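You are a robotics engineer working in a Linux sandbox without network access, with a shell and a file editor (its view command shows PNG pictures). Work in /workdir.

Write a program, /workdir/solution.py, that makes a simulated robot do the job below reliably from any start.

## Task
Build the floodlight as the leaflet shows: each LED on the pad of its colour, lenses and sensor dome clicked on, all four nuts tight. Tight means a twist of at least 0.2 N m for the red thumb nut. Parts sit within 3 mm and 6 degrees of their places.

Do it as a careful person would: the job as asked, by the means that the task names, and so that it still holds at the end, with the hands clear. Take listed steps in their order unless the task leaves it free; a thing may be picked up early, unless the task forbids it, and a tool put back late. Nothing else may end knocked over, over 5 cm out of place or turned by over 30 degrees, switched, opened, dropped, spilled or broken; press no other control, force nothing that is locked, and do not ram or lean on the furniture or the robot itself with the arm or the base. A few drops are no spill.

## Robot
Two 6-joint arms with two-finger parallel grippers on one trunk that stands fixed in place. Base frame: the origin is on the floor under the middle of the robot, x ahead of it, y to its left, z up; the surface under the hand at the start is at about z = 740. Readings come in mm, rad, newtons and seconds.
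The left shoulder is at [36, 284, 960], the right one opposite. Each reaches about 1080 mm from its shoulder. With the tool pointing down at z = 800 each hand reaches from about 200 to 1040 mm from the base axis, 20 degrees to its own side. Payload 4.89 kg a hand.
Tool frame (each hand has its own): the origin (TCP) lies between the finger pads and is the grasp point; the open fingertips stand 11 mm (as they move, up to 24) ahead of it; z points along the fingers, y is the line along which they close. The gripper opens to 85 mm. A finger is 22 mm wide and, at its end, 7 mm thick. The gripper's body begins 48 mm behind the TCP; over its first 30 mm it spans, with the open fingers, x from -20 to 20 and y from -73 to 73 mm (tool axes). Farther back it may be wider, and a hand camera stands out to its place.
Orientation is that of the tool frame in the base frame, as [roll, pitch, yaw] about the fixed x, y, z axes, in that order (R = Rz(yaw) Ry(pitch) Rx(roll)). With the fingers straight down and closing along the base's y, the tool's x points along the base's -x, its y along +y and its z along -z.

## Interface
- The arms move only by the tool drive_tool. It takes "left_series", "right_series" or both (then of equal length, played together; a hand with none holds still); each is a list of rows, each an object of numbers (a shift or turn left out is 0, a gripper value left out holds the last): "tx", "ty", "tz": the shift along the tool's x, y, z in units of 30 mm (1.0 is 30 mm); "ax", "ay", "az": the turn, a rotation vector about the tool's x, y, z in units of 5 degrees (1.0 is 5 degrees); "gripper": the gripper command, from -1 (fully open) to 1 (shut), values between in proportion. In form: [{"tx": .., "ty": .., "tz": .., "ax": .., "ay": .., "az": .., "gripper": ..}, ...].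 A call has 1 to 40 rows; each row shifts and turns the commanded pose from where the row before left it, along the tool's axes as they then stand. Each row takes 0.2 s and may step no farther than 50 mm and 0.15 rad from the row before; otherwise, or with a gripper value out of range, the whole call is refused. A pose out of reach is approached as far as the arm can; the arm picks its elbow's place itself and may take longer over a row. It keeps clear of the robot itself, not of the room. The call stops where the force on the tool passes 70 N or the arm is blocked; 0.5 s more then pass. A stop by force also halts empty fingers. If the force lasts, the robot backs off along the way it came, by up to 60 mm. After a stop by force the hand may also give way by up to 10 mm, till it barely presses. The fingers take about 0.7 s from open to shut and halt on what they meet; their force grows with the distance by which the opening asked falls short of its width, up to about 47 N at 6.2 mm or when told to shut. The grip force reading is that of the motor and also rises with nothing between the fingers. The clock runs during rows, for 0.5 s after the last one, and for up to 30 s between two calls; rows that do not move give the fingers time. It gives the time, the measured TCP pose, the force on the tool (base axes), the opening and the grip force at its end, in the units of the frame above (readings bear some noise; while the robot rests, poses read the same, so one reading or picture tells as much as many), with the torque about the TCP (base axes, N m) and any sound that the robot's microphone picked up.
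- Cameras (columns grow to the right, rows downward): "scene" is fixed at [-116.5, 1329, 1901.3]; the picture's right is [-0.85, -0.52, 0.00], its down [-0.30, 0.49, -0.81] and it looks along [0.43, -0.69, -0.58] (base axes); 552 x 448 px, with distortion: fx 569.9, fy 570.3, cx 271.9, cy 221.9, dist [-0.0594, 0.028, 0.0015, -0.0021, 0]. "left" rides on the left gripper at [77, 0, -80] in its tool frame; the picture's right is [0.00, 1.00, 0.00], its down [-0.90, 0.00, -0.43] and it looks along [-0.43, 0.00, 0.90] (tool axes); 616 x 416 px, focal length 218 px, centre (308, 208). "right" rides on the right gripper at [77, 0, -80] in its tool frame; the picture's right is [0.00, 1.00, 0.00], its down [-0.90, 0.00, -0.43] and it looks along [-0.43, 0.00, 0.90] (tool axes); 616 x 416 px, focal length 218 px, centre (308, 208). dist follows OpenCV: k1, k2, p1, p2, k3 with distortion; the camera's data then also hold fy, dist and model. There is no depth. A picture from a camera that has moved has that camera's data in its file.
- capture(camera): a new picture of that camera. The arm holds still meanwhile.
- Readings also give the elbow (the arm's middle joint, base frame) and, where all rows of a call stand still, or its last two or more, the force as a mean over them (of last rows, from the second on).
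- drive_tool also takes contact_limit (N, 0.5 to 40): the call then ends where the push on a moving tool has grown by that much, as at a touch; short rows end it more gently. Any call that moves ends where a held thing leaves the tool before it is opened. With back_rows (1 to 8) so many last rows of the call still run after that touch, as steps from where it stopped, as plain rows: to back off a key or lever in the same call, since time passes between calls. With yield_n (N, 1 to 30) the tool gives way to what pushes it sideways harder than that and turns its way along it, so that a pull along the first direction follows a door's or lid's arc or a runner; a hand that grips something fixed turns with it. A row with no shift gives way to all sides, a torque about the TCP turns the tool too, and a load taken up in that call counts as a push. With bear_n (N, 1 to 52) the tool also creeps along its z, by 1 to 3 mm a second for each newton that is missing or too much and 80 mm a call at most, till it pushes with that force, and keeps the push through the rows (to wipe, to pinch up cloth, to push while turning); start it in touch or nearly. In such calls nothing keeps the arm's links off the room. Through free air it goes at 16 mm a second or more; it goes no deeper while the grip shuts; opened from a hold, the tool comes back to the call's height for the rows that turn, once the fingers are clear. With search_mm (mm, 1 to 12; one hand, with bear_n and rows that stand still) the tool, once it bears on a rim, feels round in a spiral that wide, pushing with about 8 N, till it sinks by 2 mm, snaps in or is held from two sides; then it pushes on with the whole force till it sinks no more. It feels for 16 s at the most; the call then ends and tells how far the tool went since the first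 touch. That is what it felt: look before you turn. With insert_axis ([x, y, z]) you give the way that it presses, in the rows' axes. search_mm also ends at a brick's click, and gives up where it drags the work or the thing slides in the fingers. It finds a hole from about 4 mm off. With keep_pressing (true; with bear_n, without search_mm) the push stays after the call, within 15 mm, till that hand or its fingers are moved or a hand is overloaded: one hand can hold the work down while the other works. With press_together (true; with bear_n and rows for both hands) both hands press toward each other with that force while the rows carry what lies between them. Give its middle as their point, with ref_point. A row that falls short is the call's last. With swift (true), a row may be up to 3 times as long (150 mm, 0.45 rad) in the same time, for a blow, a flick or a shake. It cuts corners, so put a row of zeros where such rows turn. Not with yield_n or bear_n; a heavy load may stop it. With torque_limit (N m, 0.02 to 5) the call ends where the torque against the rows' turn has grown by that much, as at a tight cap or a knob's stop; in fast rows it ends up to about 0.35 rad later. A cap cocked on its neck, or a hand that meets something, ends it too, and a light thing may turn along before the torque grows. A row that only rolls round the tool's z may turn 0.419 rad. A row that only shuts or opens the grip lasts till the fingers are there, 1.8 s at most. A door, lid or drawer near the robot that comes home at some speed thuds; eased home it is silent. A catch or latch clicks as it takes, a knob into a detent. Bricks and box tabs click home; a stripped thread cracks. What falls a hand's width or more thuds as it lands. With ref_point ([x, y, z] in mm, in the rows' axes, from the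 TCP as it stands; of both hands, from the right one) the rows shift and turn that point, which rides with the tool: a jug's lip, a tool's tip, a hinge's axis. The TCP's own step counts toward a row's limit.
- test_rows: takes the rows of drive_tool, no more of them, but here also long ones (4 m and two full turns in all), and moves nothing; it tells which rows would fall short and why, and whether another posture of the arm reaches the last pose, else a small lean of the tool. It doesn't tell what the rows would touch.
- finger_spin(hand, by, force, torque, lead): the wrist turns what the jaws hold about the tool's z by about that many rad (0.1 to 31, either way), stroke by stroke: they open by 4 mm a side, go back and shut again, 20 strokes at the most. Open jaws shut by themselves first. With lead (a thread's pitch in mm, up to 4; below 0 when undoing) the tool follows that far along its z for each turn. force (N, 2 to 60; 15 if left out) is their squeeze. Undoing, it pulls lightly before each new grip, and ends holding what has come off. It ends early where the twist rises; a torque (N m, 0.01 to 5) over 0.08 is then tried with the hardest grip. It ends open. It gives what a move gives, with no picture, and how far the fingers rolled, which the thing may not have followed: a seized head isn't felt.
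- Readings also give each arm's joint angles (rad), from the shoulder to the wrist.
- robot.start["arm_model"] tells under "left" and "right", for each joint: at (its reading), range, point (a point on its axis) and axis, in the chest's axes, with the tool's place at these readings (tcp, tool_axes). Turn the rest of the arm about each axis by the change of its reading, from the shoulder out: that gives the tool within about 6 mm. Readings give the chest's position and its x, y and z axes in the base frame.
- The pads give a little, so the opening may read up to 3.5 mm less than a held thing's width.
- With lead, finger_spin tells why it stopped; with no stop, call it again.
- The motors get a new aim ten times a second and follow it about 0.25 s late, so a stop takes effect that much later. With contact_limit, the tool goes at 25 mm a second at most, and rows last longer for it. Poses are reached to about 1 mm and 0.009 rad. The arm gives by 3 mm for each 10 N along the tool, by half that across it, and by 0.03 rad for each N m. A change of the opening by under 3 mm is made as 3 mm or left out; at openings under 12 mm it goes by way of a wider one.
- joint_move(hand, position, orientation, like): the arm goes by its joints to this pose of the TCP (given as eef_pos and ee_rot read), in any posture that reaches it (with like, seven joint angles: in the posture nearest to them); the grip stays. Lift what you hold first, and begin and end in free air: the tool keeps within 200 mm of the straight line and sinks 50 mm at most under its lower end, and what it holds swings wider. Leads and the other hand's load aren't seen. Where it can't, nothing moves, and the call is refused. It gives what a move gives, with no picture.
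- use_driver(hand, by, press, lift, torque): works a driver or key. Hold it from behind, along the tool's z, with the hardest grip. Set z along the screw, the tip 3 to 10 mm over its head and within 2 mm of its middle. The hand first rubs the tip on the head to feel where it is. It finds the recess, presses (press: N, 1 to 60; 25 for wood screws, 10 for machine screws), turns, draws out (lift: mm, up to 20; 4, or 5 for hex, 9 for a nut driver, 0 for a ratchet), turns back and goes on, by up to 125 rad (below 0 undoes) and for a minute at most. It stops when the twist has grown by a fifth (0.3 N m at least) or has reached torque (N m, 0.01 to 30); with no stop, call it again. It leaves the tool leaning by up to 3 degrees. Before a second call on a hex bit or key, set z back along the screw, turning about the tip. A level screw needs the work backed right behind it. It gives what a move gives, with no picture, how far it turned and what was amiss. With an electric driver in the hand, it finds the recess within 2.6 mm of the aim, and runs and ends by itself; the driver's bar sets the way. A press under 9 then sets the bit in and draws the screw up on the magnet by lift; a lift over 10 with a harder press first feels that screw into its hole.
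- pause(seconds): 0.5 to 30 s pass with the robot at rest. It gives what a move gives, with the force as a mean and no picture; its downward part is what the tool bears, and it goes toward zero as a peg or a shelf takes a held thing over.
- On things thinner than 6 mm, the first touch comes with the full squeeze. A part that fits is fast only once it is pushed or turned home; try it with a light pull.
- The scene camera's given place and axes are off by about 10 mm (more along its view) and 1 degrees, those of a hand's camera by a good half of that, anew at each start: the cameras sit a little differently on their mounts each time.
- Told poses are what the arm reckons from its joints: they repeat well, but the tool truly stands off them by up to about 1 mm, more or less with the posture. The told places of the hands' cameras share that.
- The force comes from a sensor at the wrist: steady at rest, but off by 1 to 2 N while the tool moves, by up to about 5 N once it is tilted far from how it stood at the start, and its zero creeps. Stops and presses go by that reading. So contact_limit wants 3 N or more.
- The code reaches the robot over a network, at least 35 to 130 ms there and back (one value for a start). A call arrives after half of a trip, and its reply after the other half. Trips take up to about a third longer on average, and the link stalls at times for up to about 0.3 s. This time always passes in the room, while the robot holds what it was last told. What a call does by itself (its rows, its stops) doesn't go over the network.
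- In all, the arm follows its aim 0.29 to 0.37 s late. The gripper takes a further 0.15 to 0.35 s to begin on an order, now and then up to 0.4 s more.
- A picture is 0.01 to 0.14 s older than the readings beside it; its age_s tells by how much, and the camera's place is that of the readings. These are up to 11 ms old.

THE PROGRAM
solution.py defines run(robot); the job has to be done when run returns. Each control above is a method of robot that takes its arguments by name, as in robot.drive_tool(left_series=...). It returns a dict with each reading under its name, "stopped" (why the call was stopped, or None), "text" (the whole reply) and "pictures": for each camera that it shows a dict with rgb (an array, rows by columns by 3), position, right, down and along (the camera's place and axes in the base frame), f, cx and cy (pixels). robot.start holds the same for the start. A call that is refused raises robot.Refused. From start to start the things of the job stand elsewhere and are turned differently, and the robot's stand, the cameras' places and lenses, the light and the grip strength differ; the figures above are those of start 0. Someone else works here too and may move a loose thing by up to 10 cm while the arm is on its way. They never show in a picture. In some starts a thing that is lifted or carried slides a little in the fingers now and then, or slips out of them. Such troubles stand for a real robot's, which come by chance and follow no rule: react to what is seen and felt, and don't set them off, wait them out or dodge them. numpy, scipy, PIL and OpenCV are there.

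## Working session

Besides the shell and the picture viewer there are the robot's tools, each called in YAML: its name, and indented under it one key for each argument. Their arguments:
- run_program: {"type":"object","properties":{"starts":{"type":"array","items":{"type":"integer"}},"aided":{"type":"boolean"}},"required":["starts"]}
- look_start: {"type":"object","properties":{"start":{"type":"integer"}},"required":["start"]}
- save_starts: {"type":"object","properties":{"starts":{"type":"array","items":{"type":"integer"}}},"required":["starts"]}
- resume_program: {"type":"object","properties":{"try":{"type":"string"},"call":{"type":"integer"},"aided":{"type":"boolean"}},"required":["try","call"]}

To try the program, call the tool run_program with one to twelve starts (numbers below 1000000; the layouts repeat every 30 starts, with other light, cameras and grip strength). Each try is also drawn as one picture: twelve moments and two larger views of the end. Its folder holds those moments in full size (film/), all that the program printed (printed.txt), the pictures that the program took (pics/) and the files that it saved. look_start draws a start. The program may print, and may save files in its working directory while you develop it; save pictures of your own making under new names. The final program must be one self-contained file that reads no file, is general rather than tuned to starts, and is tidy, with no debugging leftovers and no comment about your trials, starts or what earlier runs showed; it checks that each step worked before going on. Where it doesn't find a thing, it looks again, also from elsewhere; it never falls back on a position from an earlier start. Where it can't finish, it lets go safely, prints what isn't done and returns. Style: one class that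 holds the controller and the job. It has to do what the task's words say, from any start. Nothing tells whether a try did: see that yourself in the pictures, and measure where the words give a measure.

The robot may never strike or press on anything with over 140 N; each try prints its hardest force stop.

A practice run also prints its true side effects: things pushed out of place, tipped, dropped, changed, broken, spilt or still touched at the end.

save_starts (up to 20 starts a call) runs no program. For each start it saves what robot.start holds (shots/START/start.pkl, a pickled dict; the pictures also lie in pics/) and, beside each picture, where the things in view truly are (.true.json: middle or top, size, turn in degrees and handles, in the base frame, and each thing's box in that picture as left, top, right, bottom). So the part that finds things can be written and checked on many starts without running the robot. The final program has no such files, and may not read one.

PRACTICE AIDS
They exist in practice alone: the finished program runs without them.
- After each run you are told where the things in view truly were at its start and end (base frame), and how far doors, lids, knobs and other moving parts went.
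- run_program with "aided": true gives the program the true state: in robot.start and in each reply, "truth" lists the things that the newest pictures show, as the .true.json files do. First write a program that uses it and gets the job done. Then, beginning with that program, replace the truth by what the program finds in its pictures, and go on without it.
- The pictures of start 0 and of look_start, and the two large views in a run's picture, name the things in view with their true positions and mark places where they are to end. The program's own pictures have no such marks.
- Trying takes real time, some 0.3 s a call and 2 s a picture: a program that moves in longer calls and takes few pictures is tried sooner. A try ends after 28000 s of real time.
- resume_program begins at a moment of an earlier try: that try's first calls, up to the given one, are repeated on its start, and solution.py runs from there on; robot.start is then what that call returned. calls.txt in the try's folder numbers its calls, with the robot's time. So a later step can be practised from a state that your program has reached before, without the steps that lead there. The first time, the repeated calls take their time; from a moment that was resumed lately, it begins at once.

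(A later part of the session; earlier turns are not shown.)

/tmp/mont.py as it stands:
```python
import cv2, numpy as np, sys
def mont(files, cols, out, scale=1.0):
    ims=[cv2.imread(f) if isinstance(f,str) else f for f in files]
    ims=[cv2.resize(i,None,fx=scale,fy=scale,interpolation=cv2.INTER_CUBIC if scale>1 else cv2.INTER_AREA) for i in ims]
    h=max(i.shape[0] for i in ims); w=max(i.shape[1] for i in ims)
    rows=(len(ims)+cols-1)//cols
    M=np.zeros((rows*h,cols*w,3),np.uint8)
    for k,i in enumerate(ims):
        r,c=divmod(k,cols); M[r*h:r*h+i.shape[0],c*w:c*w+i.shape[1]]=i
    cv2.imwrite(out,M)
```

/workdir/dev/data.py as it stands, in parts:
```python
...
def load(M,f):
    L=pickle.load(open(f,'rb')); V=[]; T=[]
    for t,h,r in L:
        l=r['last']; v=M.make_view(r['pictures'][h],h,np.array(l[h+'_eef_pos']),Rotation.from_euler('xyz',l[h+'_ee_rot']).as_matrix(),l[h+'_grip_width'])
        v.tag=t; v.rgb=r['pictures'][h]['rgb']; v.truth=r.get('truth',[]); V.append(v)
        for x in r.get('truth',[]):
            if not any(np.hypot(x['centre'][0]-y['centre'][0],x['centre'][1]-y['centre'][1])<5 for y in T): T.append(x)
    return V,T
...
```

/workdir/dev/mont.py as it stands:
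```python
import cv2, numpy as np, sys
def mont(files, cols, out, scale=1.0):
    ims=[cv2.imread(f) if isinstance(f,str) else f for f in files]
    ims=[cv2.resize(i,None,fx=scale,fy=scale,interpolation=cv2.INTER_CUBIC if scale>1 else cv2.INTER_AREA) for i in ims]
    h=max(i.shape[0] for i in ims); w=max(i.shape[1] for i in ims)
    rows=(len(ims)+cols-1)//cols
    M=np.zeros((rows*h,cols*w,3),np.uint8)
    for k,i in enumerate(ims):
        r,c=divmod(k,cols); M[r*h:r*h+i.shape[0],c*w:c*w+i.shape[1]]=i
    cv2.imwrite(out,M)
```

```bash
cd /workdir/dev; ls; cat p1.py
```

```text
CAL.pkl
D0.pkl
cal0.py
data.py
geo.py
lib0.py
lib1.py
m.png
m2.png
mk.py
mont.py
p1.py
p1_head.py
p2.py
p3.py
t_cal.py
t_find.py
t_fit.py
t_look.py
t_mos.py
t_prof.py
t_room.py
"""Builds the floodlight of the leaflet with two arms and their hand cameras.

Lengths are in mm, angles in rad. A part's place is the middle of its underside.
A pose of the tool is (x, y, z, yaw, lean); the line along which the fingers close stays level.
"""
from types import SimpleNamespace as Record

import cv2
import numpy as np
from scipy.ndimage import map_coordinates
from scipy.optimize import least_squares
from scipy.spatial.transform import Rotation

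SIDE = {"left": 1.0, "right": -1.0}
UP = np.array([0.0, 0.0, 1.0])
CORNERS = np.array([(-1.0, -1.0), (1.0, -1.0), (1.0, 1.0), (-1.0, 1.0)])
QUARTER = np.pi / 2

# The base, with heights over the table.
PLATE_HALF, PLATE_TOP, LIP_INSIDE = 85.0, 30.0, 76.5
PAD_PITCH, PAD_HALF = 36.0, 16.0
STUD_PITCH, STUD_TOP, THREAD_TOP, THREAD_PITCH = 68.0, 92.0, 86.3, 1.0
LEAFLET_WIDTH, LEAFLET_DEPTH, LEAFLET_SLOPE = 420.0, 150.0, np.tan(np.radians(60))


# ---------------------------------------------------------------- geometry

def turn(vector):
    return Rotation.from_rotvec(vector).as_matrix()


def about_z(angle):
    return turn(np.multiply.outer(angle, UP))


def wrap(angle, period=2 * np.pi):
    return (angle + period / 2) % period - period / 2


def unit(vectors):
    return vectors / np.linalg.norm(vectors, axis=-1, keepdims=True)


def tool_axes(yaw, lean):
    """Fingers down; a positive lean swings them away from the camera's side."""
    return about_z(yaw) @ turn(np.multiply.outer(lean, [0.0, -1.0, 0.0])) @ np.diag([-1.0, 1.0, -1.0])


def tip_length(opening):
    """How far the fingertips stand ahead of the TCP."""
    return np.sqrt(53.7 ** 2 - (opening / 2 - 7.0) ** 2) - 29.4


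def ring(radius, *heights, middle=(0.0, 0.0)):
    angles = np.arange(48) * np.pi / 24
    circle = middle + radius * np.c_[np.cos(angles), np.sin(angles)]
    return np.array([(x, y, z) for z in heights for x, y in circle])


def square(half, *heights):
    return np.array([(x, y, z) for z in heights for x, y in CORNERS * half])


def box(xs, ys, zs):
    return np.array([(x, y, z) for x in xs for y in ys for z in zs], float)


def placed(points, thing):
    """Points of a thing's own frame in the robot's frame."""
    return thing.place + points @ about_z(thing.yaw).T


# ---------------------------------------------------------------- the parts

def led(colour):
    return Record(count=2, half=18.0, square=True, height=12.0, width=36.0, tips=5.5, probe=14.0,
                  level=12.0, zones=[(colour, 13, 17.5), ("not " + colour, 28, 32)],
                  edges=[(square(18, 4, 12), colour)])


WINDOWS = CORNERS * PAD_PITCH
DOME = np.r_[ring(15, 0, 14), ring(13.8, 18), ring(11.3, 21.7), ring(8, 24)]

# half, square, height: the outline. width, tips: what the fingers hold and how high their tips are.
# probe: the opening with which the fingertips feel the top. zones: what lies how far from the middle
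# as seen from above at the level. edges: convex bodies, each with the shade that is stronger inside.
KINDS = {
    "shell": Record(count=1, half=84.0, square=True, height=46.0, width=3.0, tips=28.0, probe=None,
                    level=46.0, zones=[("dark", 81, 84), ("not dark", 0, 45), ("not dark", 104, 110)],
                    edges=[(square(84, 0, 46), "dark")]),
    "front": Record(count=1, half=86.0, square=True, height=17.0, width=20.0, tips=5.0, probe=None,
                    level=3.0, zones=[("dark", 62, 84), ("not dark", 22, 50), ("not dark", 90, 96)],
                    edges=[(square(86, 0, 3), "dark")] + [(ring(22, 3, middle=m), "light") for m in WINDOWS]),
    "cool": led("cool"),
    "warm": led("warm"),
    "nut": Record(count=4, half=13.0, square=False, height=14.0, width=26.0, tips=3.5, probe=10.0,
                  level=11.0, zones=[("red", 4, 11), ("not red", 19, 24)],
                  edges=[(ring(12.1, 5, 14), "red"), (ring(3.2, 14), "dark")]),
    "lens": Record(count=4, half=25.0, square=False, height=11.0, width=50.0, tips=4.0, probe=38.0,
                   level=11.0, zones=[("dark", 20, 24), ("not dark", 0, 14), ("not dark", 30, 34)],
                   edges=[(ring(24.8, 3, 11), "dark")]),
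    "reflector": Record(count=4, half=25.0, square=False, height=32.0, width=50.0, tips=22.0, probe=38.0,
                        level=32.0, zones=[("grey", 12, 23), ("not dark", 12, 23), ("not grey", 31, 36)],
                        edges=[(ring(25, 25, 32), "light"), (ring(22.5, 32), "dark")]),
    "dome": Record(count=1, half=15.0, square=False, height=24.0, width=30.0, tips=4.0, probe=0.0,
                   level=16.0, zones=[("white", 0, 11), ("not grey", 21, 26)],
                   edges=[(DOME, "light")]),
}


def bodies(part):
    """Convex pieces that make up a part."""
    kind = KINDS[part.kind]
    if part.kind == "shell":
        return [box((-84, 84), (81, 84), (0, kind.height)) @ about_z(k * QUARTER) for k in range(4)]
    if part.kind == "front":
        return [square(kind.half, 0, 3), ring(10, 3, kind.height)]
    return [(square if kind.square else ring)(kind.half, 0, kind.height)]


def base_bodies():
    return [square(PLATE_HALF, 0, PLATE_TOP + 5)] + [ring(3, PLATE_TOP, STUD_TOP, middle=m)
                                                     for m in CORNERS * STUD_PITCH]


def leaflet_body(leaflet, table):
    foot = box([leaflet.x], leaflet.ys, [table])
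    return np.r_[foot, foot + [LEAFLET_DEPTH, 0, 0], foot + [LEAFLET_DEPTH, 0, LEAFLET_DEPTH * LEAFLET_SLOPE]]


# ---------------------------------------------------------------- pictures

def gripper_bodies(opening):
    """Convex pieces of the gripper that its camera sees, in tool axes."""
    tip, half = tip_length(opening), opening / 2
    pieces = [box((-20, 20), (-30, 30), (-46, -80))]
    for s in (-1, 1):
        pieces.append(box((-11, 11), (s * half, s * (half + 7.5)), (tip, tip - 38)))
        pieces.append(box((-8, 8), (s * half, s * (half + 14)), (tip - 6, tip - 38)))
        pieces.append(np.r_[box((-17, 17), (s * (half - 1), s * (half + 27)), (tip - 37, tip - 48)),
                            box((-20, 20), (s * 5, s * 78), (-62, -80))])
    return pieces


def make_view(picture, hand, tcp, axes, opening):
    """A hand camera's picture, its colours divided by the table's."""
    told = np.array([picture["right"], picture["down"], picture["along"]], float).T
    rgb = picture["rgb"].astype(np.float32)
    r, g, b = rgb[:240:2, ::2].reshape(-1, 3).T
    beige = (r > 0.93 * g) & (r < 1.45 * g) & (b < 0.93 * g) & (b > 0.6 * g) & (g > 50)
    table = np.median(np.c_[r, g, b][beige] if beige.sum() > 500 else rgb.reshape(-1, 3), axis=0)
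    return Record(colour=(rgb / table).astype(np.float32), told_axes=Rotation.from_matrix(told).as_matrix(),
                  told_place=np.array(picture["position"], float), focal=picture["f"],
                  centre=np.array([picture["cx"] - 0.5, picture["cy"] - 0.5]),
                  hand=hand, tcp=tcp, tool=axes, opening=opening)


def camera_pose(view, mount):
    """True axes and place of a camera, given the error of its mount."""
    return view.told_axes @ turn(mount[3:]), view.told_place + view.told_axes @ mount[:3]


def project(view, points):
    local = (points - view.place) @ view.axes
    return local[..., :2] / np.maximum(local[..., 2:], 1.0) * view.focal + view.centre


def paint_out(view, points, grow=2):
    """Marks the pixels behind a convex body as useless."""
    hull = cv2.convexHull(np.round(project(view, points)).astype(np.int32))
    cv2.fillConvexPoly(view.clear, hull, 0)
    cv2.polylines(view.clear, [hull], True, 0, 2 * grow + 1)


def register(view, mount, grow=2):
    """Gives a view its true camera pose and the mask of what the gripper hides."""
    view.axes, view.place = camera_pose(view, mount)
    view.clear = np.ones(view.colour.shape[:2], np.uint8)
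    for piece in gripper_bodies(view.opening):
        paint_out(view, view.tcp + piece @ view.tool.T, grow)
    return view


def flatten(view, xs, ys, height):
    """The view laid on a level plane, and where that is valid."""
    grid = np.stack([*np.meshgrid(xs, ys, indexing="ij"), np.full((len(xs), len(ys)), height)], -1)
    u, v = np.moveaxis(project(view, grid).astype(np.float32), -1, 0)
    colour = cv2.remap(view.colour, u, v, cv2.INTER_LINEAR, borderMode=cv2.BORDER_REPLICATE)
    return colour, cv2.remap(view.clear, u, v, cv2.INTER_NEAREST) > 0


def shade(colour, name):
    """How strongly each pixel has the named shade."""
    r, g, b = np.moveaxis(colour, -1, 0)
    if name in ("light", "dark"):
        return np.log(b + 0.3) * (0.5 if name == "light" else -0.5)
    return {"cool": b - r, "warm": r - b, "red": r - g}[name] / (r + g + b + 0.3)


def has(colour, name):
    """Which pixels belong to the named class."""
    if name.startswith("not "):
        return ~has(colour, name[4:])
    r, g, b = np.moveaxis(colour, -1, 0)
    cool = shade(colour, "cool")
    return {"cool": lambda: cool > 0.2,
            "warm": lambda: (cool < -0.17) & (g > 0.45 * r),
            "red": lambda: (g < 0.45 * r) & (r > 0.3),
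            "dark": lambda: (np.maximum(r, b) < 0.6) & (g > 0.6 * r),
            "grey": lambda: (cool > 0.028) & (cool < 0.2),
            "white": lambda: (cool > 0.028) & (cool < 0.2) & (b > 1.0),
            "table": lambda: (np.abs(cool) < 0.028) & (g > 0.5)}[name]()


# ---------------------------------------------------------------- calibration on the base's pads

def pad_middles(base):
    return placed(np.c_[CORNERS * PAD_PITCH, np.full(4, PLATE_TOP)], base)


def find_pads(view, middle, span):
    """The best square of two warm and two cool pads near a place on the table."""
    step = 2.0
    xs, ys = (np.arange(c - span - 70, c + span + 70, step) for c in middle[:2])
    colour, valid = flatten(view, xs, ys, middle[2] + PLATE_TOP)
    tint = cv2.blur(shade(colour, "warm") * valid, (15, 15))
    best = Record(score=0.0)
    for yaw in np.radians(np.arange(-45, 45, 5)):
        shifts = np.round(CORNERS * PAD_PITCH @ about_z(yaw)[:2, :2].T / step).astype(int)
        pads = np.sort([np.roll(tint, -shift, (0, 1)) for shift in shifts], axis=0)
        score = np.minimum(-pads[1], pads[2])
        i, j = np.unravel_index(score.argmax(), score.shape)
        if score[i, j] > best.score:
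            best = Record(score=score[i, j], place=np.array([xs[i], ys[j], middle[2]]), yaw=yaw)
    return best if best.score > 0.15 else None


def sight_pads(view, base):
    """(index, pixel, warm) for each pad that a view shows whole."""
    step, sightings = 0.5, []
    offsets = np.arange(-40, 40.1, step)
    for index, (x, y, z) in enumerate(pad_middles(base)):
        colour, valid = flatten(view, x + offsets, y + offsets, z)
        tint = colour[..., 0] - colour[..., 2]
        inner, outer = np.median(tint[70:91, 70:91]), np.median(tint)
        _, labels, stats, middles = cv2.connectedComponentsWithStats(
            ((tint - (inner + outer) / 2) * np.sign(inner - outer) > 0).astype(np.uint8))
        blob = labels[80, 80]
        whole = valid[cv2.dilate((labels == blob).astype(np.uint8), np.ones((7, 7))) > 0].all()
        if blob and whole and abs(np.sqrt(stats[blob, 4]) * step - 2 * PAD_HALF) < 2.5:
            dy, dx = offsets[0] + middles[blob] * step
            sightings.append((index, project(view, np.array([x + dx, y + dy, z])), inner > outer))
    return sightings


def calibrate(views, base, table=None):
    """Error of a camera's mount and the base's pose, from its pads as seen from several sides."""
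    def misses(v):
        pads = pad_middles(Record(place=v[6:9], yaw=v[9]))
        out = [v[:3] / 60, v[3:6] * 10, [0.0 if table is None else (v[8] - table) * 5]]
        for view, sightings in zip(views, seen):
            view.axes, view.place = camera_pose(view, v[:6])
            out += [project(view, pads[index]) - pixel for index, pixel, _ in sightings]
        return np.concatenate(out)

    values = np.r_[np.zeros(6), base.place, base.yaw]
    seen = []
    for view in views:
        guess = find_pads(register(view, values[:6], 12), base.place, 50)
        if guess:
            guess.yaw = base.yaw
        seen.append(sight_pads(view, guess) if guess else [])
    for _ in range(3):
        fit = least_squares(misses, values, loss="soft_l1", f_scale=0.3, x_scale="jac")
        values = fit.x
        base = Record(place=values[6:9], yaw=values[9], mount=values[:6])
        seen = [sight_pads(register(view, base.mount), base) for view in views]
    votes = [sum(1 if warm else -1 for i, _, warm in sum(seen, []) if i == index) for index in range(4)]
    base.pads = ["warm" if vote > 0 else "cool" for vote in votes]
    sound = sum(len(s) >= 2 for s in seen) >= 5 and np.percentile(np.abs(fit.fun), 90) < 0.6
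    return base if sound and base.pads.count("warm") == 2 else None
```

```bash
cd /workdir/dev; cat p2.py; cat p3.py
```

```text
# ---------------------------------------------------------------- fitting outlines

SOUND_MATCH = 0.4


def outlines(views, edges, thing):
    """Points along the outlines that each view should show of a thing, with their normals there."""
    traces = []
    for view in views:
        for body, name in edges:
            pixels = project(view, placed(body, thing))
            order = cv2.convexHull(pixels.astype(np.float32), returnPoints=False)[:, 0]
            order = np.r_[order, order[0]]
            steps = np.diff(pixels[order], axis=0)
            run = np.r_[0, np.cumsum(np.linalg.norm(steps, axis=1))]
            stops = np.linspace(0, run[-1], int(np.clip(run[-1] / 2, 12, 120)) + 2)[1:-1]
            points = np.array([np.interp(stops, run, column) for column in body[order].T]).T
            normals = unit(steps[np.searchsorted(run, stops) - 1])[:, ::-1] * [1, -1]
            picture = cv2.GaussianBlur(shade(view.colour, name), (0, 0), 0.6)
            traces.append(Record(view=view, points=points, normals=normals, picture=picture))
    return traces


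def contrast(trace, pixels):
    """How much stronger the shade is inside the outline than outside, and where that can be seen."""
    def read(image, at, how):
        return cv2.remap(image, at.astype(np.float32), None, how)

    inside, outside = (read(trace.picture, pixels + s * trace.normals, cv2.INTER_CUBIC) for s in (-0.8, 0.8))
    return inside - outside, read(trace.view.clear, pixels, cv2.INTER_NEAREST) > 0


def search(views, edges, guess, span, swing):
    """The best match on a grid of shifts and turns round a guess."""
    traces = outlines(views, edges, guess)
    reach = max(np.abs(body[:, :2]).max() for body, _ in edges)
    step = max(0.8, span / 20)
    offsets = np.arange(-np.ceil(span / step), np.ceil(span / step) + 1) * step
    shifts = box(offsets, offsets, [0.0])
    turns = np.ceil(swing * reach / (1.5 * step))
    best = Record(score=-1.0)
    for yaw in guess.yaw + np.arange(-turns, turns + 1) * swing / max(turns, 1):
        total = seen = 0
        for trace in traces:
            points = placed(trace.points, Record(place=guess.place, yaw=yaw)) + shifts[:, None]
            strength, valid = contrast(trace, project(trace.view, points))
            total, seen = total + (np.tanh(strength / 0.06) * valid).sum(1), seen + valid.sum(1)
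        score = total / np.maximum(seen, 0.7 * seen.max() + 1)
        if score.max() > best.score:
            best = Record(score=score.max(), place=guess.place + shifts[score.argmax()], yaw=yaw)
    return best


def fit(views, edges, guess, span, swing=0.0, tip_about=None):
    """The pose near a guess in which a thing's outlines match the views.

    Its height and level are kept, unless an axis is given about which it may have tipped.
    The score is the share of the outlines in sight that is matched by an edge.
    """
    def pixels_of(trace, v):
        tipped = trace.points @ (turn(axis * v[4]) @ about_z(v[3])).T
        return project(trace.view, v[:3] + tipped)

    def misses(v):
        return np.concatenate([((pixels_of(t, v) - t.found) * t.normals).sum(1) * t.weight for t in traces]
                              + [(v - start) * stiffness])

    coarse = search(views, edges, guess, span, swing)
    axis = np.zeros(3) if tip_about is None else tip_about
    values = start = np.r_[coarse.place, coarse.yaw, 0.0]
    stiffness = [0.1, 0.1, 100 if tip_about is None else 0.1, 1 if swing else 1e4, 3]
    traces = outlines(views, edges, coarse)
    for width in (2.5, 1.5, 1.5):
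        offsets = np.arange(-width, width + 0.01, 0.125)
        for trace in traces:
            pixels = pixels_of(trace, values)
            strength, valid = contrast(trace, pixels + offsets[:, None, None] * trace.normals)
            peak = strength.argmax(0)
            trace.found, trace.valid = pixels + offsets[peak, None] * trace.normals, valid.all(0)
            inner = (peak > 0) & (peak < len(offsets) - 1)
            trace.weight = np.clip(strength.max(0) / 0.06, 0, 1) * trace.valid * inner
        values = least_squares(misses, values, loss="cauchy", f_scale=0.4, x_scale="jac").x
    weight, valid = (np.concatenate([getattr(t, name) for t in traces]) for name in ("weight", "valid"))
    matched = (weight > 0.4) & (np.abs(misses(values)[:len(weight)]) < 0.8 * weight)
    return Record(place=values[:3], yaw=values[3], tip=values[4],
                  score=matched.sum() / max(valid.sum(), 0.35 * len(valid)))


def steepest(views, place, count):
    """The views that show a place from most nearly above."""
    def slant(view):
        u, v = np.round(project(view, place)).astype(int)
        shown = 20 < u < view.clear.shape[1] - 20 and 15 < v < view.clear.shape[0] - 15 and view.clear[v, u]
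        return np.linalg.norm(view.place - place) ** 2 / (view.place[2] - place[2]) + (0 if shown else 1e5)

    return sorted(views, key=slant)[:count]


# ---------------------------------------------------------------- finding things on the table

MAP_STEP = 2.0
MAP_XS, MAP_YS = np.arange(200, 1250, MAP_STEP), np.arange(-760, 760, MAP_STEP)


def mosaic(views, height):
    """All views laid on one level plane, the steepest counting most; what none shows looks like table."""
    total, weights = np.full((len(MAP_XS), len(MAP_YS), 3), 1e-5, np.float32), 1e-5
    for view in views:
        colour, valid = flatten(view, MAP_XS, MAP_YS, height)
        aside = np.add.outer((MAP_XS - view.place[0]) ** 2, (MAP_YS - view.place[1]) ** 2)
        weight = (valid / (1 + aside / (view.place[2] - height) ** 2) ** 6).astype(np.float32)[..., None]
        total, weights = total + colour * weight, weights + weight
    return total / weights, weights[..., 0] > 2e-4


def on_table(room, margin):
    return np.outer((MAP_XS > room.xs[0] + margin) & (MAP_XS < room.xs[1] - margin),
                    (MAP_YS > room.ys[0] + margin) & (MAP_YS < room.ys[1] - margin))


def find_room(views, table):
    """The table's bounds and the foot of the leaflet that stands on it."""
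    colour, seen = mosaic(views, table + 3)
    colour = cv2.blur(colour, (3, 3))
    bare = cv2.morphologyEx((has(colour, "table") & seen).astype(np.uint8), cv2.MORPH_OPEN, np.ones((9, 9)))
    xs, ys = MAP_XS[bare.sum(1) * MAP_STEP > 250], MAP_YS[bare.sum(0) * MAP_STEP > 250]
    if len(xs) < 100 or len(ys) < 100:
        return None
    room = Record(table=table, xs=(xs[0], xs[-1]), ys=(ys[0], ys[-1]))
    paper = (has(colour, "white") & on_table(room, 20)).astype(np.uint8)
    _, labels, stats, _ = cv2.connectedComponentsWithStats(cv2.morphologyEx(paper, cv2.MORPH_OPEN, np.ones((3, 3))))
    wide = [k for k in range(1, len(stats)) if stats[k, cv2.CC_STAT_WIDTH] * MAP_STEP > 300]
    if not wide:
        return None
    rows, columns = np.nonzero(labels == max(wide, key=lambda k: stats[k, cv2.CC_STAT_AREA]))
    foot = np.nonzero(np.bincount(rows) * MAP_STEP > 120)[0][0]
    ys = MAP_YS[columns[(rows >= foot) & (rows < foot + 45)]]
    room.leaflet = Record(x=MAP_XS[foot], ys=(min(ys.min(), ys.max() - LEAFLET_WIDTH),
                                              max(ys.max(), ys.min() + LEAFLET_WIDTH)))
    return room


def candidates(name, colour, room):
    """Places on a mosaic that look like a kind of part, the best first."""
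    kind = KINDS[name]
    large = kind.half > 50
    cells = np.ceil(kind.zones[-1][2] * (1.42 if large else 1) / MAP_STEP)
    offsets = np.arange(-cells, cells + 1) * MAP_STEP
    grid = np.stack(np.meshgrid(offsets, offsets, indexing="ij"), -1)
    yaws = np.radians(np.arange(0, 90, 4.5)) if large else [0.0]
    classes = [has(colour, zone[0]).astype(np.float32) for zone in kind.zones]
    scores = []
    for yaw in yaws:
        distance = np.linalg.norm(grid @ about_z(yaw)[:2, :2], np.inf if large else 2, axis=-1)
        masks = [((distance >= inner) & (distance <= outer)).astype(np.float32) for _, inner, outer in kind.zones]
        scores.append(np.prod([cv2.filter2D(c, -1, m / m.sum()) for c, m in zip(classes, masks)], axis=0))
    score = np.max(scores, axis=0) * on_table(room, 12)
    for _ in range(kind.count + 4):
        i, j = np.unravel_index(score.argmax(), score.shape)
        if score[i, j] < (0.35 if large else 0.5):
            return
        yield Record(place=np.array([MAP_XS[i], MAP_YS[j], room.table]), score=score[i, j],
                     yaw=yaws[np.argmax([s[i, j] for s in scores])])
        cv2.circle(score, (int(j), int(i)), int(1.7 * kind.half / MAP_STEP), 0, -1)


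def find_parts(views, room, base, wanted):
    """The loose parts on the table, at most as many of each kind as wanted."""
    def hide(pieces):
        for view in views:
            for piece in pieces:
                paint_out(view, piece)

    hide([placed(body, base) for body in base_bodies()] + [leaflet_body(room.leaflet, room.table)])
    parts = []
    for name, kind in KINDS.items():
        if not wanted[name]:
            continue
        found = []
        for guess in candidates(name, mosaic(views, room.table + kind.level)[0], room):
            best = steepest(views, guess.place + UP * kind.level, 3)
            swing = 0.0 if not kind.square else 0.15 if kind.half > 50 else QUARTER / 2
            part = fit(best, kind.edges, guess, 32 if name == "shell" else 10, swing)
            part.z = guess.score
            if part.score + guess.score > 1.1:
                part.kind = name
                found.append(part)
                hide([placed(body, part) for body in bodies(part)])
            if len(found) == wanted[name]:
                break
        parts += found
    return parts
```

```bash
cd /workdir/dev; cat lib1.py; cat mk.py data.py
```

```text
import numpy as np, pickle
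np.set_printoptions(suppress=True,precision=2,linewidth=200)
from scipy.spatial.transform import Rotation as Rot
def down(yaw=0.0, pitch=0.0):
    return Rot.from_euler('z',yaw).as_matrix()@Rot.from_euler('y',-pitch).as_matrix()@np.diag([-1.,1.,-1.])
def tipl(w): return np.sqrt(53.7**2-(w/2-7)**2)-29.4
class X:
    def __init__(s,robot):
        s.r=robot; s.last=robot.start; s.log=[]; s.aim={h:s.pose(h) for h in('left','right')}
    def pose(s,h):
        return np.array(s.last[h+'_eef_pos'],float), Rot.from_euler('xyz',s.last[h+'_ee_rot']).as_matrix()
    def rows(s,h,p1,R1,step=45,rstep=0.14):
        p,R=s.aim[h]
        rv=Rot.from_matrix(R.T@R1).as_rotvec()
        n=int(max(1,np.ceil(np.linalg.norm(p1-p)/step),np.ceil(np.linalg.norm(rv)/rstep)))
        rows=[]
        for k in range(n):
            Rk=R@Rot.from_rotvec(rv*k/n).as_matrix()
            t=Rk.T@(p1-p)/n/30; a=np.degrees(rv/n)/5
            rows.append(dict(zip(('tx','ty','tz','ax','ay','az'),map(float,np.r_[t,a]))))
        return rows
    def drive(s,h,rows,**kw):
        s.last=s.r.drive_tool(**{h+'_series':rows},**kw)
        return s.last
    def sync(s,h): s.aim[h]=s.pose(h)
    def move(s,h,p,R=None,step=45,**kw):
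        p=np.array(p,float); R=s.aim[h][1] if R is None else R
        rows=s.rows(h,p,R,step=step)
        while rows:
            r=s.drive(h,rows[:40],**kw); rows=rows[40:]
            if r['stopped']: break
        q,Q=s.pose(h)
        if r['stopped']: s.aim[h]=(q,R)
        elif np.abs(q-p).max()>3: s.aim[h]=(q,R)
        else: s.aim[h]=(p+0.6*(q-p),R@Rot.from_rotvec(0.15*Rot.from_matrix(R.T@Q).as_rotvec()).as_matrix())
        return r
    def show(s,h,tag,txt=False):
        r=s.last; print(tag,r[h+'_eef_pos'],'F',r[h+'_force'],'T',r[h+'_ft_torque'],'w',r[h+'_grip_width'],(r['stopped'] or '')[:60],{k:v for k,v in r.items() if not k.startswith(('left','right','chest','time','truth','text','stopped','pictures'))})
        if txt: print('   TEXT',[l for l in r['text'].split('\n') if not l.startswith(('left','right','chest','time','truth'))][:6])
    def grip(s,h,w):
        return s.drive(h,[dict(gripper=float(1-2*w/85))])
    def cap(s,c,tag=''):
        r=dict(s.r.capture(camera=c)); r['last']={k:v for k,v in s.last.items() if k not in('pictures','truth')}
        s.log.append((tag,c,r)); return r
    def save(s): pickle.dump(s.log,open('log.pkl','wb'))
    def pick(s,h,p,yaw,w,zt,name=''):
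        R=down(np.radians(yaw)); z=740+zt+tipl(w)
        s.move(h,[*s.aim[h][0][:2],max(900,s.aim[h][0][2])]); s.move(h,[*p,900],R); s.grip(h,min(85,w+14))
        T=[t for t in s.cap(h,'hover '+name).get('truth',[]) if name in t['name']]
        if T:
            t=min(T,key=lambda t:np.hypot(*(np.array(t['centre'][:2])-p)))
            if np.hypot(*(np.array(t['centre'][:2])-p))>3: print('MOVED',p,t['centre']); p=t['centre'][:2]; s.move(h,[*p,900],R)
        s.move(h,[*p,z+3],R); s.move(h,[*p,z],R); s.grip(h,max(0,w-10))
        gw=s.last[h+'_grip_width']
        s.move(h,[*p,900],R); s.cap(h,'held '+name)
        if abs(gw-w)>3 and name!='x': print('EMPTY',gw); return s.pick(h,p,yaw,w,zt,name)
        if abs(s.last[h+'_grip_width']-gw)>1: print('WIDTH CHANGED',gw,s.last[h+'_grip_width'])
        return z-740
import sys,types,os
D=os.path.dirname(os.path.abspath(__file__))
def source(n=9): return ''.join(open(f'{D}/p{k}.py').read() for k in range(1,n+1) if os.path.exists(f'{D}/p{k}.py'))
def module(n=9):
    M=types.ModuleType('M'); exec(compile(source(n),'solution.py','exec'),M.__dict__); return M
import pickle,glob,re,numpy as np,json,os
from scipy.spatial.transform import Rotation
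np.set_printoptions(suppress=True,linewidth=200,precision=2)
def load(M,f):
    L=pickle.load(open(f,'rb')); V=[]; T=[]
    for t,h,r in L:
        l=r['last']; v=M.make_view(r['pictures'][h],h,np.array(l[h+'_eef_pos']),Rotation.from_euler('xyz',l[h+'_ee_rot']).as_matrix(),l[h+'_grip_width'])
        v.tag=t; v.rgb=r['pictures'][h]['rgb']; v.truth=r.get('truth',[]); V.append(v)
        for x in r.get('truth',[]):
            if not any(np.hypot(x['centre'][0]-y['centre'][0],x['centre'][1]-y['centre'][1])<5 for y in T): T.append(x)
    return V,T
FILES=sorted(glob.glob('/workdir/runs/00[89]_*/log.pkl'))
def kind_of(n):
    for k in ('cool','warm','nut','lens','reflector','dome','shell','front'):
        if k in n: return k
```

View /workdir/start0/pics/000_scene.png

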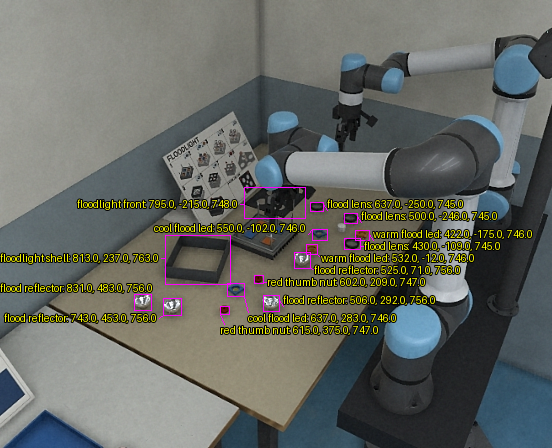

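```bash
cd /workdir; ls; ls runs; ls shots | head -40; cat dev/geo.py | head -120; python -c "
import json
t=json.load(open('shots/0/pics/000_scene.true.json'))
print(json.dumps(t)[:3500])"
```

```text
dev
pics
runs
shots
solution.py
start0
003_start0
004_start0
005_start0
006_start0
007_start0
008_start17
008_start3
009_start32
009_start35
009_start36
009_start38
009_start45
009_start52
009_start53
009_start55
010_start0
011_start0
012_start0
013_start0
014_start0
015_start0
016_start0
017_start1
017_start12
017_start13
017_start15
017_start2
017_start4
017_start7
017_start9
018_start13
0
1
10
11
12
13
14
15
16
17
18
19
2
20
21
22
23
24
25
26
27
28
29
3
4
5
6
7
8
9
import pickle,numpy as np,cv2
from scipy.spatial.transform import Rotation as Rot
from scipy.optimize import least_squares
from scipy.ndimage import map_coordinates
from mont import *
np.set_printoptions(suppress=True,linewidth=200,precision=3)
def camRP(c):
    C=np.array([c['right'],c['down'],c['along']],float).T
    U,_,V=np.linalg.svd(C); return U@V,np.array(c['position'],float)
def corr(c,d):
    R,p=camRP(c); return R@Rot.from_rotvec(d[3:6]).as_matrix(), p+R@d[:3]
def proj(c,d,P):
    R,p=corr(c,d); q=(np.atleast_2d(P)-p)@R
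    return q[:,:2]/q[:,2:]*c['f']+[c['cx'],c['cy']]
def back(c,d,uv,z):
    R,p=corr(c,d); uv=np.atleast_2d(uv); r=np.c_[(uv-[c['cx'],c['cy']])/c['f'],np.ones(len(uv))]@R.T
    return p+r*((z-p[2])/r[:,2])[:,None]
def rect(c,d,cen,z,half,res=0.25):
    n=int(2*half/res); g=(np.arange(n)-(n-1)/2)*res
    Y,X=np.meshgrid(cen[1]-g,cen[0]-g)
    uv=proj(c,d,np.c_[X.ravel(),Y.ravel(),np.full(X.size,z)]).astype(np.float32).reshape(n,n,2)
    return cv2.remap(c['rgb'],uv[...,0],uv[...,1],cv2.INTER_CUBIC)
def vrect(c,d,axis,zr,half,res=0.2):
    """vertical plane through the axis point, facing the camera"""
    R,p=corr(c,d); n=np.array([axis[0]-p[0],axis[1]-p[1]]); n/=np.linalg.norm(n); t=np.array([n[1],-n[0]])
    a=np.arange(-half,half,res)+res/2; z=np.arange(zr[1],zr[0],-res)-res/2
    A,Z=np.meshgrid(a,z); P=np.c_[axis[0]+A.ravel()*t[0],axis[1]+A.ravel()*t[1],Z.ravel()]
    uv=proj(c,d,P).astype(np.float32).reshape(A.shape+(2,))
    im=cv2.remap(c['rgb'],uv[...,0],uv[...,1],cv2.INTER_CUBIC)
    for zz in range(int(np.ceil(zr[0]/5))*5,int(zr[1]),5):
        v=int((zr[1]-zz)/res); cv2.line(im,(0,v),(14 if zz%10==0 else 7,v),(255,255,0),1)
        if zz%10==0: cv2.putText(im,str(zz),(15,v+4),0,0.35,(255,255,0),1)
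    for aa in range(-int(half//5)*5,int(half)+1,5):
        u=int((aa+half)/res); cv2.line(im,(u,0),(u,12 if aa==0 else 6),(255,255,0),1)
    return im[:,:,::-1]
def grid(im,half,res,step=5):
    im=np.ascontiguousarray(im)
    for aa in np.arange(-int(half//step)*step,half+.1,step):
        u=int((aa+half)/res); l=14 if aa==0 else 7
        cv2.line(im,(u,0),(u,l),(255,255,0),1); cv2.line(im,(0,u),(l,u),(255,255,0),1)
    return im[:,:,::-1]
{"time_s": 0.0, "things": [{"name": "warm flood led", "centre": [532.0, -12.0, 746.0], "size": [36.0, 36.0, 12.0], "yaw": 114.0, "tilt": 0, "foot_top_z": [740.0, 752.0], "box": [306, 244, 317, 254]}, {"name": "flood reflector", "centre": [831.0, 483.0, 756.0], "size": [50.0, 50.0, 32.0], "yaw": 98.0, "tilt": 0, "foot_top_z": [740.0, 772.0], "box": [134, 294, 151, 310]}, {"name": "cool flood led", "centre": [637.0, 283.0, 746.0], "size": [36.0, 36.0, 12.0], "yaw": -105.0, "tilt": 0, "foot_top_z": [740.0, 752.0], "box": [227, 283, 244, 296]}, {"name": "flood reflector", "centre": [743.0, 453.0, 756.0], "size": [50.0, 50.0, 32.0], "yaw": 120.0, "tilt": 0, "foot_top_z": [740.0, 772.0], "box": [163, 298, 181, 315]}, {"name": "warm flood led", "centre": [422.0, -175.0, 746.0], "size": [36.0, 36.0, 12.0], "yaw": -83.0, "tilt": 0, "foot_top_z": [740.0, 752.0], "box": [355, 230, 369, 240]}, {"name": "flood reflector", "centre": [525.0, 71.0, 756.0], "size": [50.0, 50.0, 32.0], "yaw": -35.0, "tilt": 0, "foot_top_z": [740.0, 772.0], "box": [294, 252, 310, 268]}, {"name": "cool flood led", "centre": [550.0, -102.0, 746.0], "size": [36.0, 36.0, 12.0], "yaw": -117.0, "tilt": 0, "foot_top_z": [740.0, 752.0], "box": [312, 229, 327, 240]}, {"name": "flood reflector", "centre": [506.0, 292.0, 756.0], "size": [50.0, 50.0, 32.0], "yaw": 80.0, "tilt": 0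, "foot_top_z": [740.0, 772.0], "box": [263, 295, 279, 311]}, {"name": "floodlight shell", "centre": [813.0, 237.0, 763.0], "size": [168.0, 168.0, 46.0], "yaw": -68.0, "tilt": 0, "foot_top_z": [740.0, 786.0], "box": [165, 235, 230, 284]}, {"name": "floodlight front", "centre": [795.0, -215.0, 748.0], "size": [172.0, 172.0, 17.0], "yaw": -90.0, "tilt": 0, "foot_top_z": [740.0, 757.0], "box": [244, 187, 305, 218]}, {"name": "flood lens", "centre": [637.0, -250.0, 745.0], "size": [50.0, 50.0, 11.0], "yaw": 28.0, "tilt": 0, "foot_top_z": [740.0, 751.0], "box": [310, 202, 323, 211]}, {"name": "red thumb nut", "centre": [615.0, 375.0, 747.0], "size": [26.0, 26.0, 14.0], "yaw": 108.0, "tilt": 0, "foot_top_z": [740.0, 754.0], "box": [220, 306, 229, 314]}, {"name": "flood lens", "centre": [430.0, -109.0, 745.0], "size": [50.0, 50.0, 11.0], "yaw": 87.0, "tilt": 0, "foot_top_z": [740.0, 751.0], "box": [344, 238, 360, 249]}, {"name": "red thumb nut", "centre": [602.0, 209.0, 747.0], "size": [26.0, 26.0, 14.0], "yaw": -15.0, "tilt": 0, "foot_top_z": [740.0, 754.0], "box": [254, 275, 263, 283]}, {"name": "flood lens", "centre": [750.0, -371.0, 745.0], "size": [50.0, 50.0, 11.0], "yaw": -92.0, "tilt": 0, "foot_top_z": [740.0, 751.0]}, {"name": "flood lens", "centre": [500.0, -246.0, 745.0], "size": [50.0, 50.0, 11.0], "yaw": -90.0, "tilt": 0, "foot_top_z": [740.0, 751.0], "box": [344, 213, 357, 223]}]}
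```

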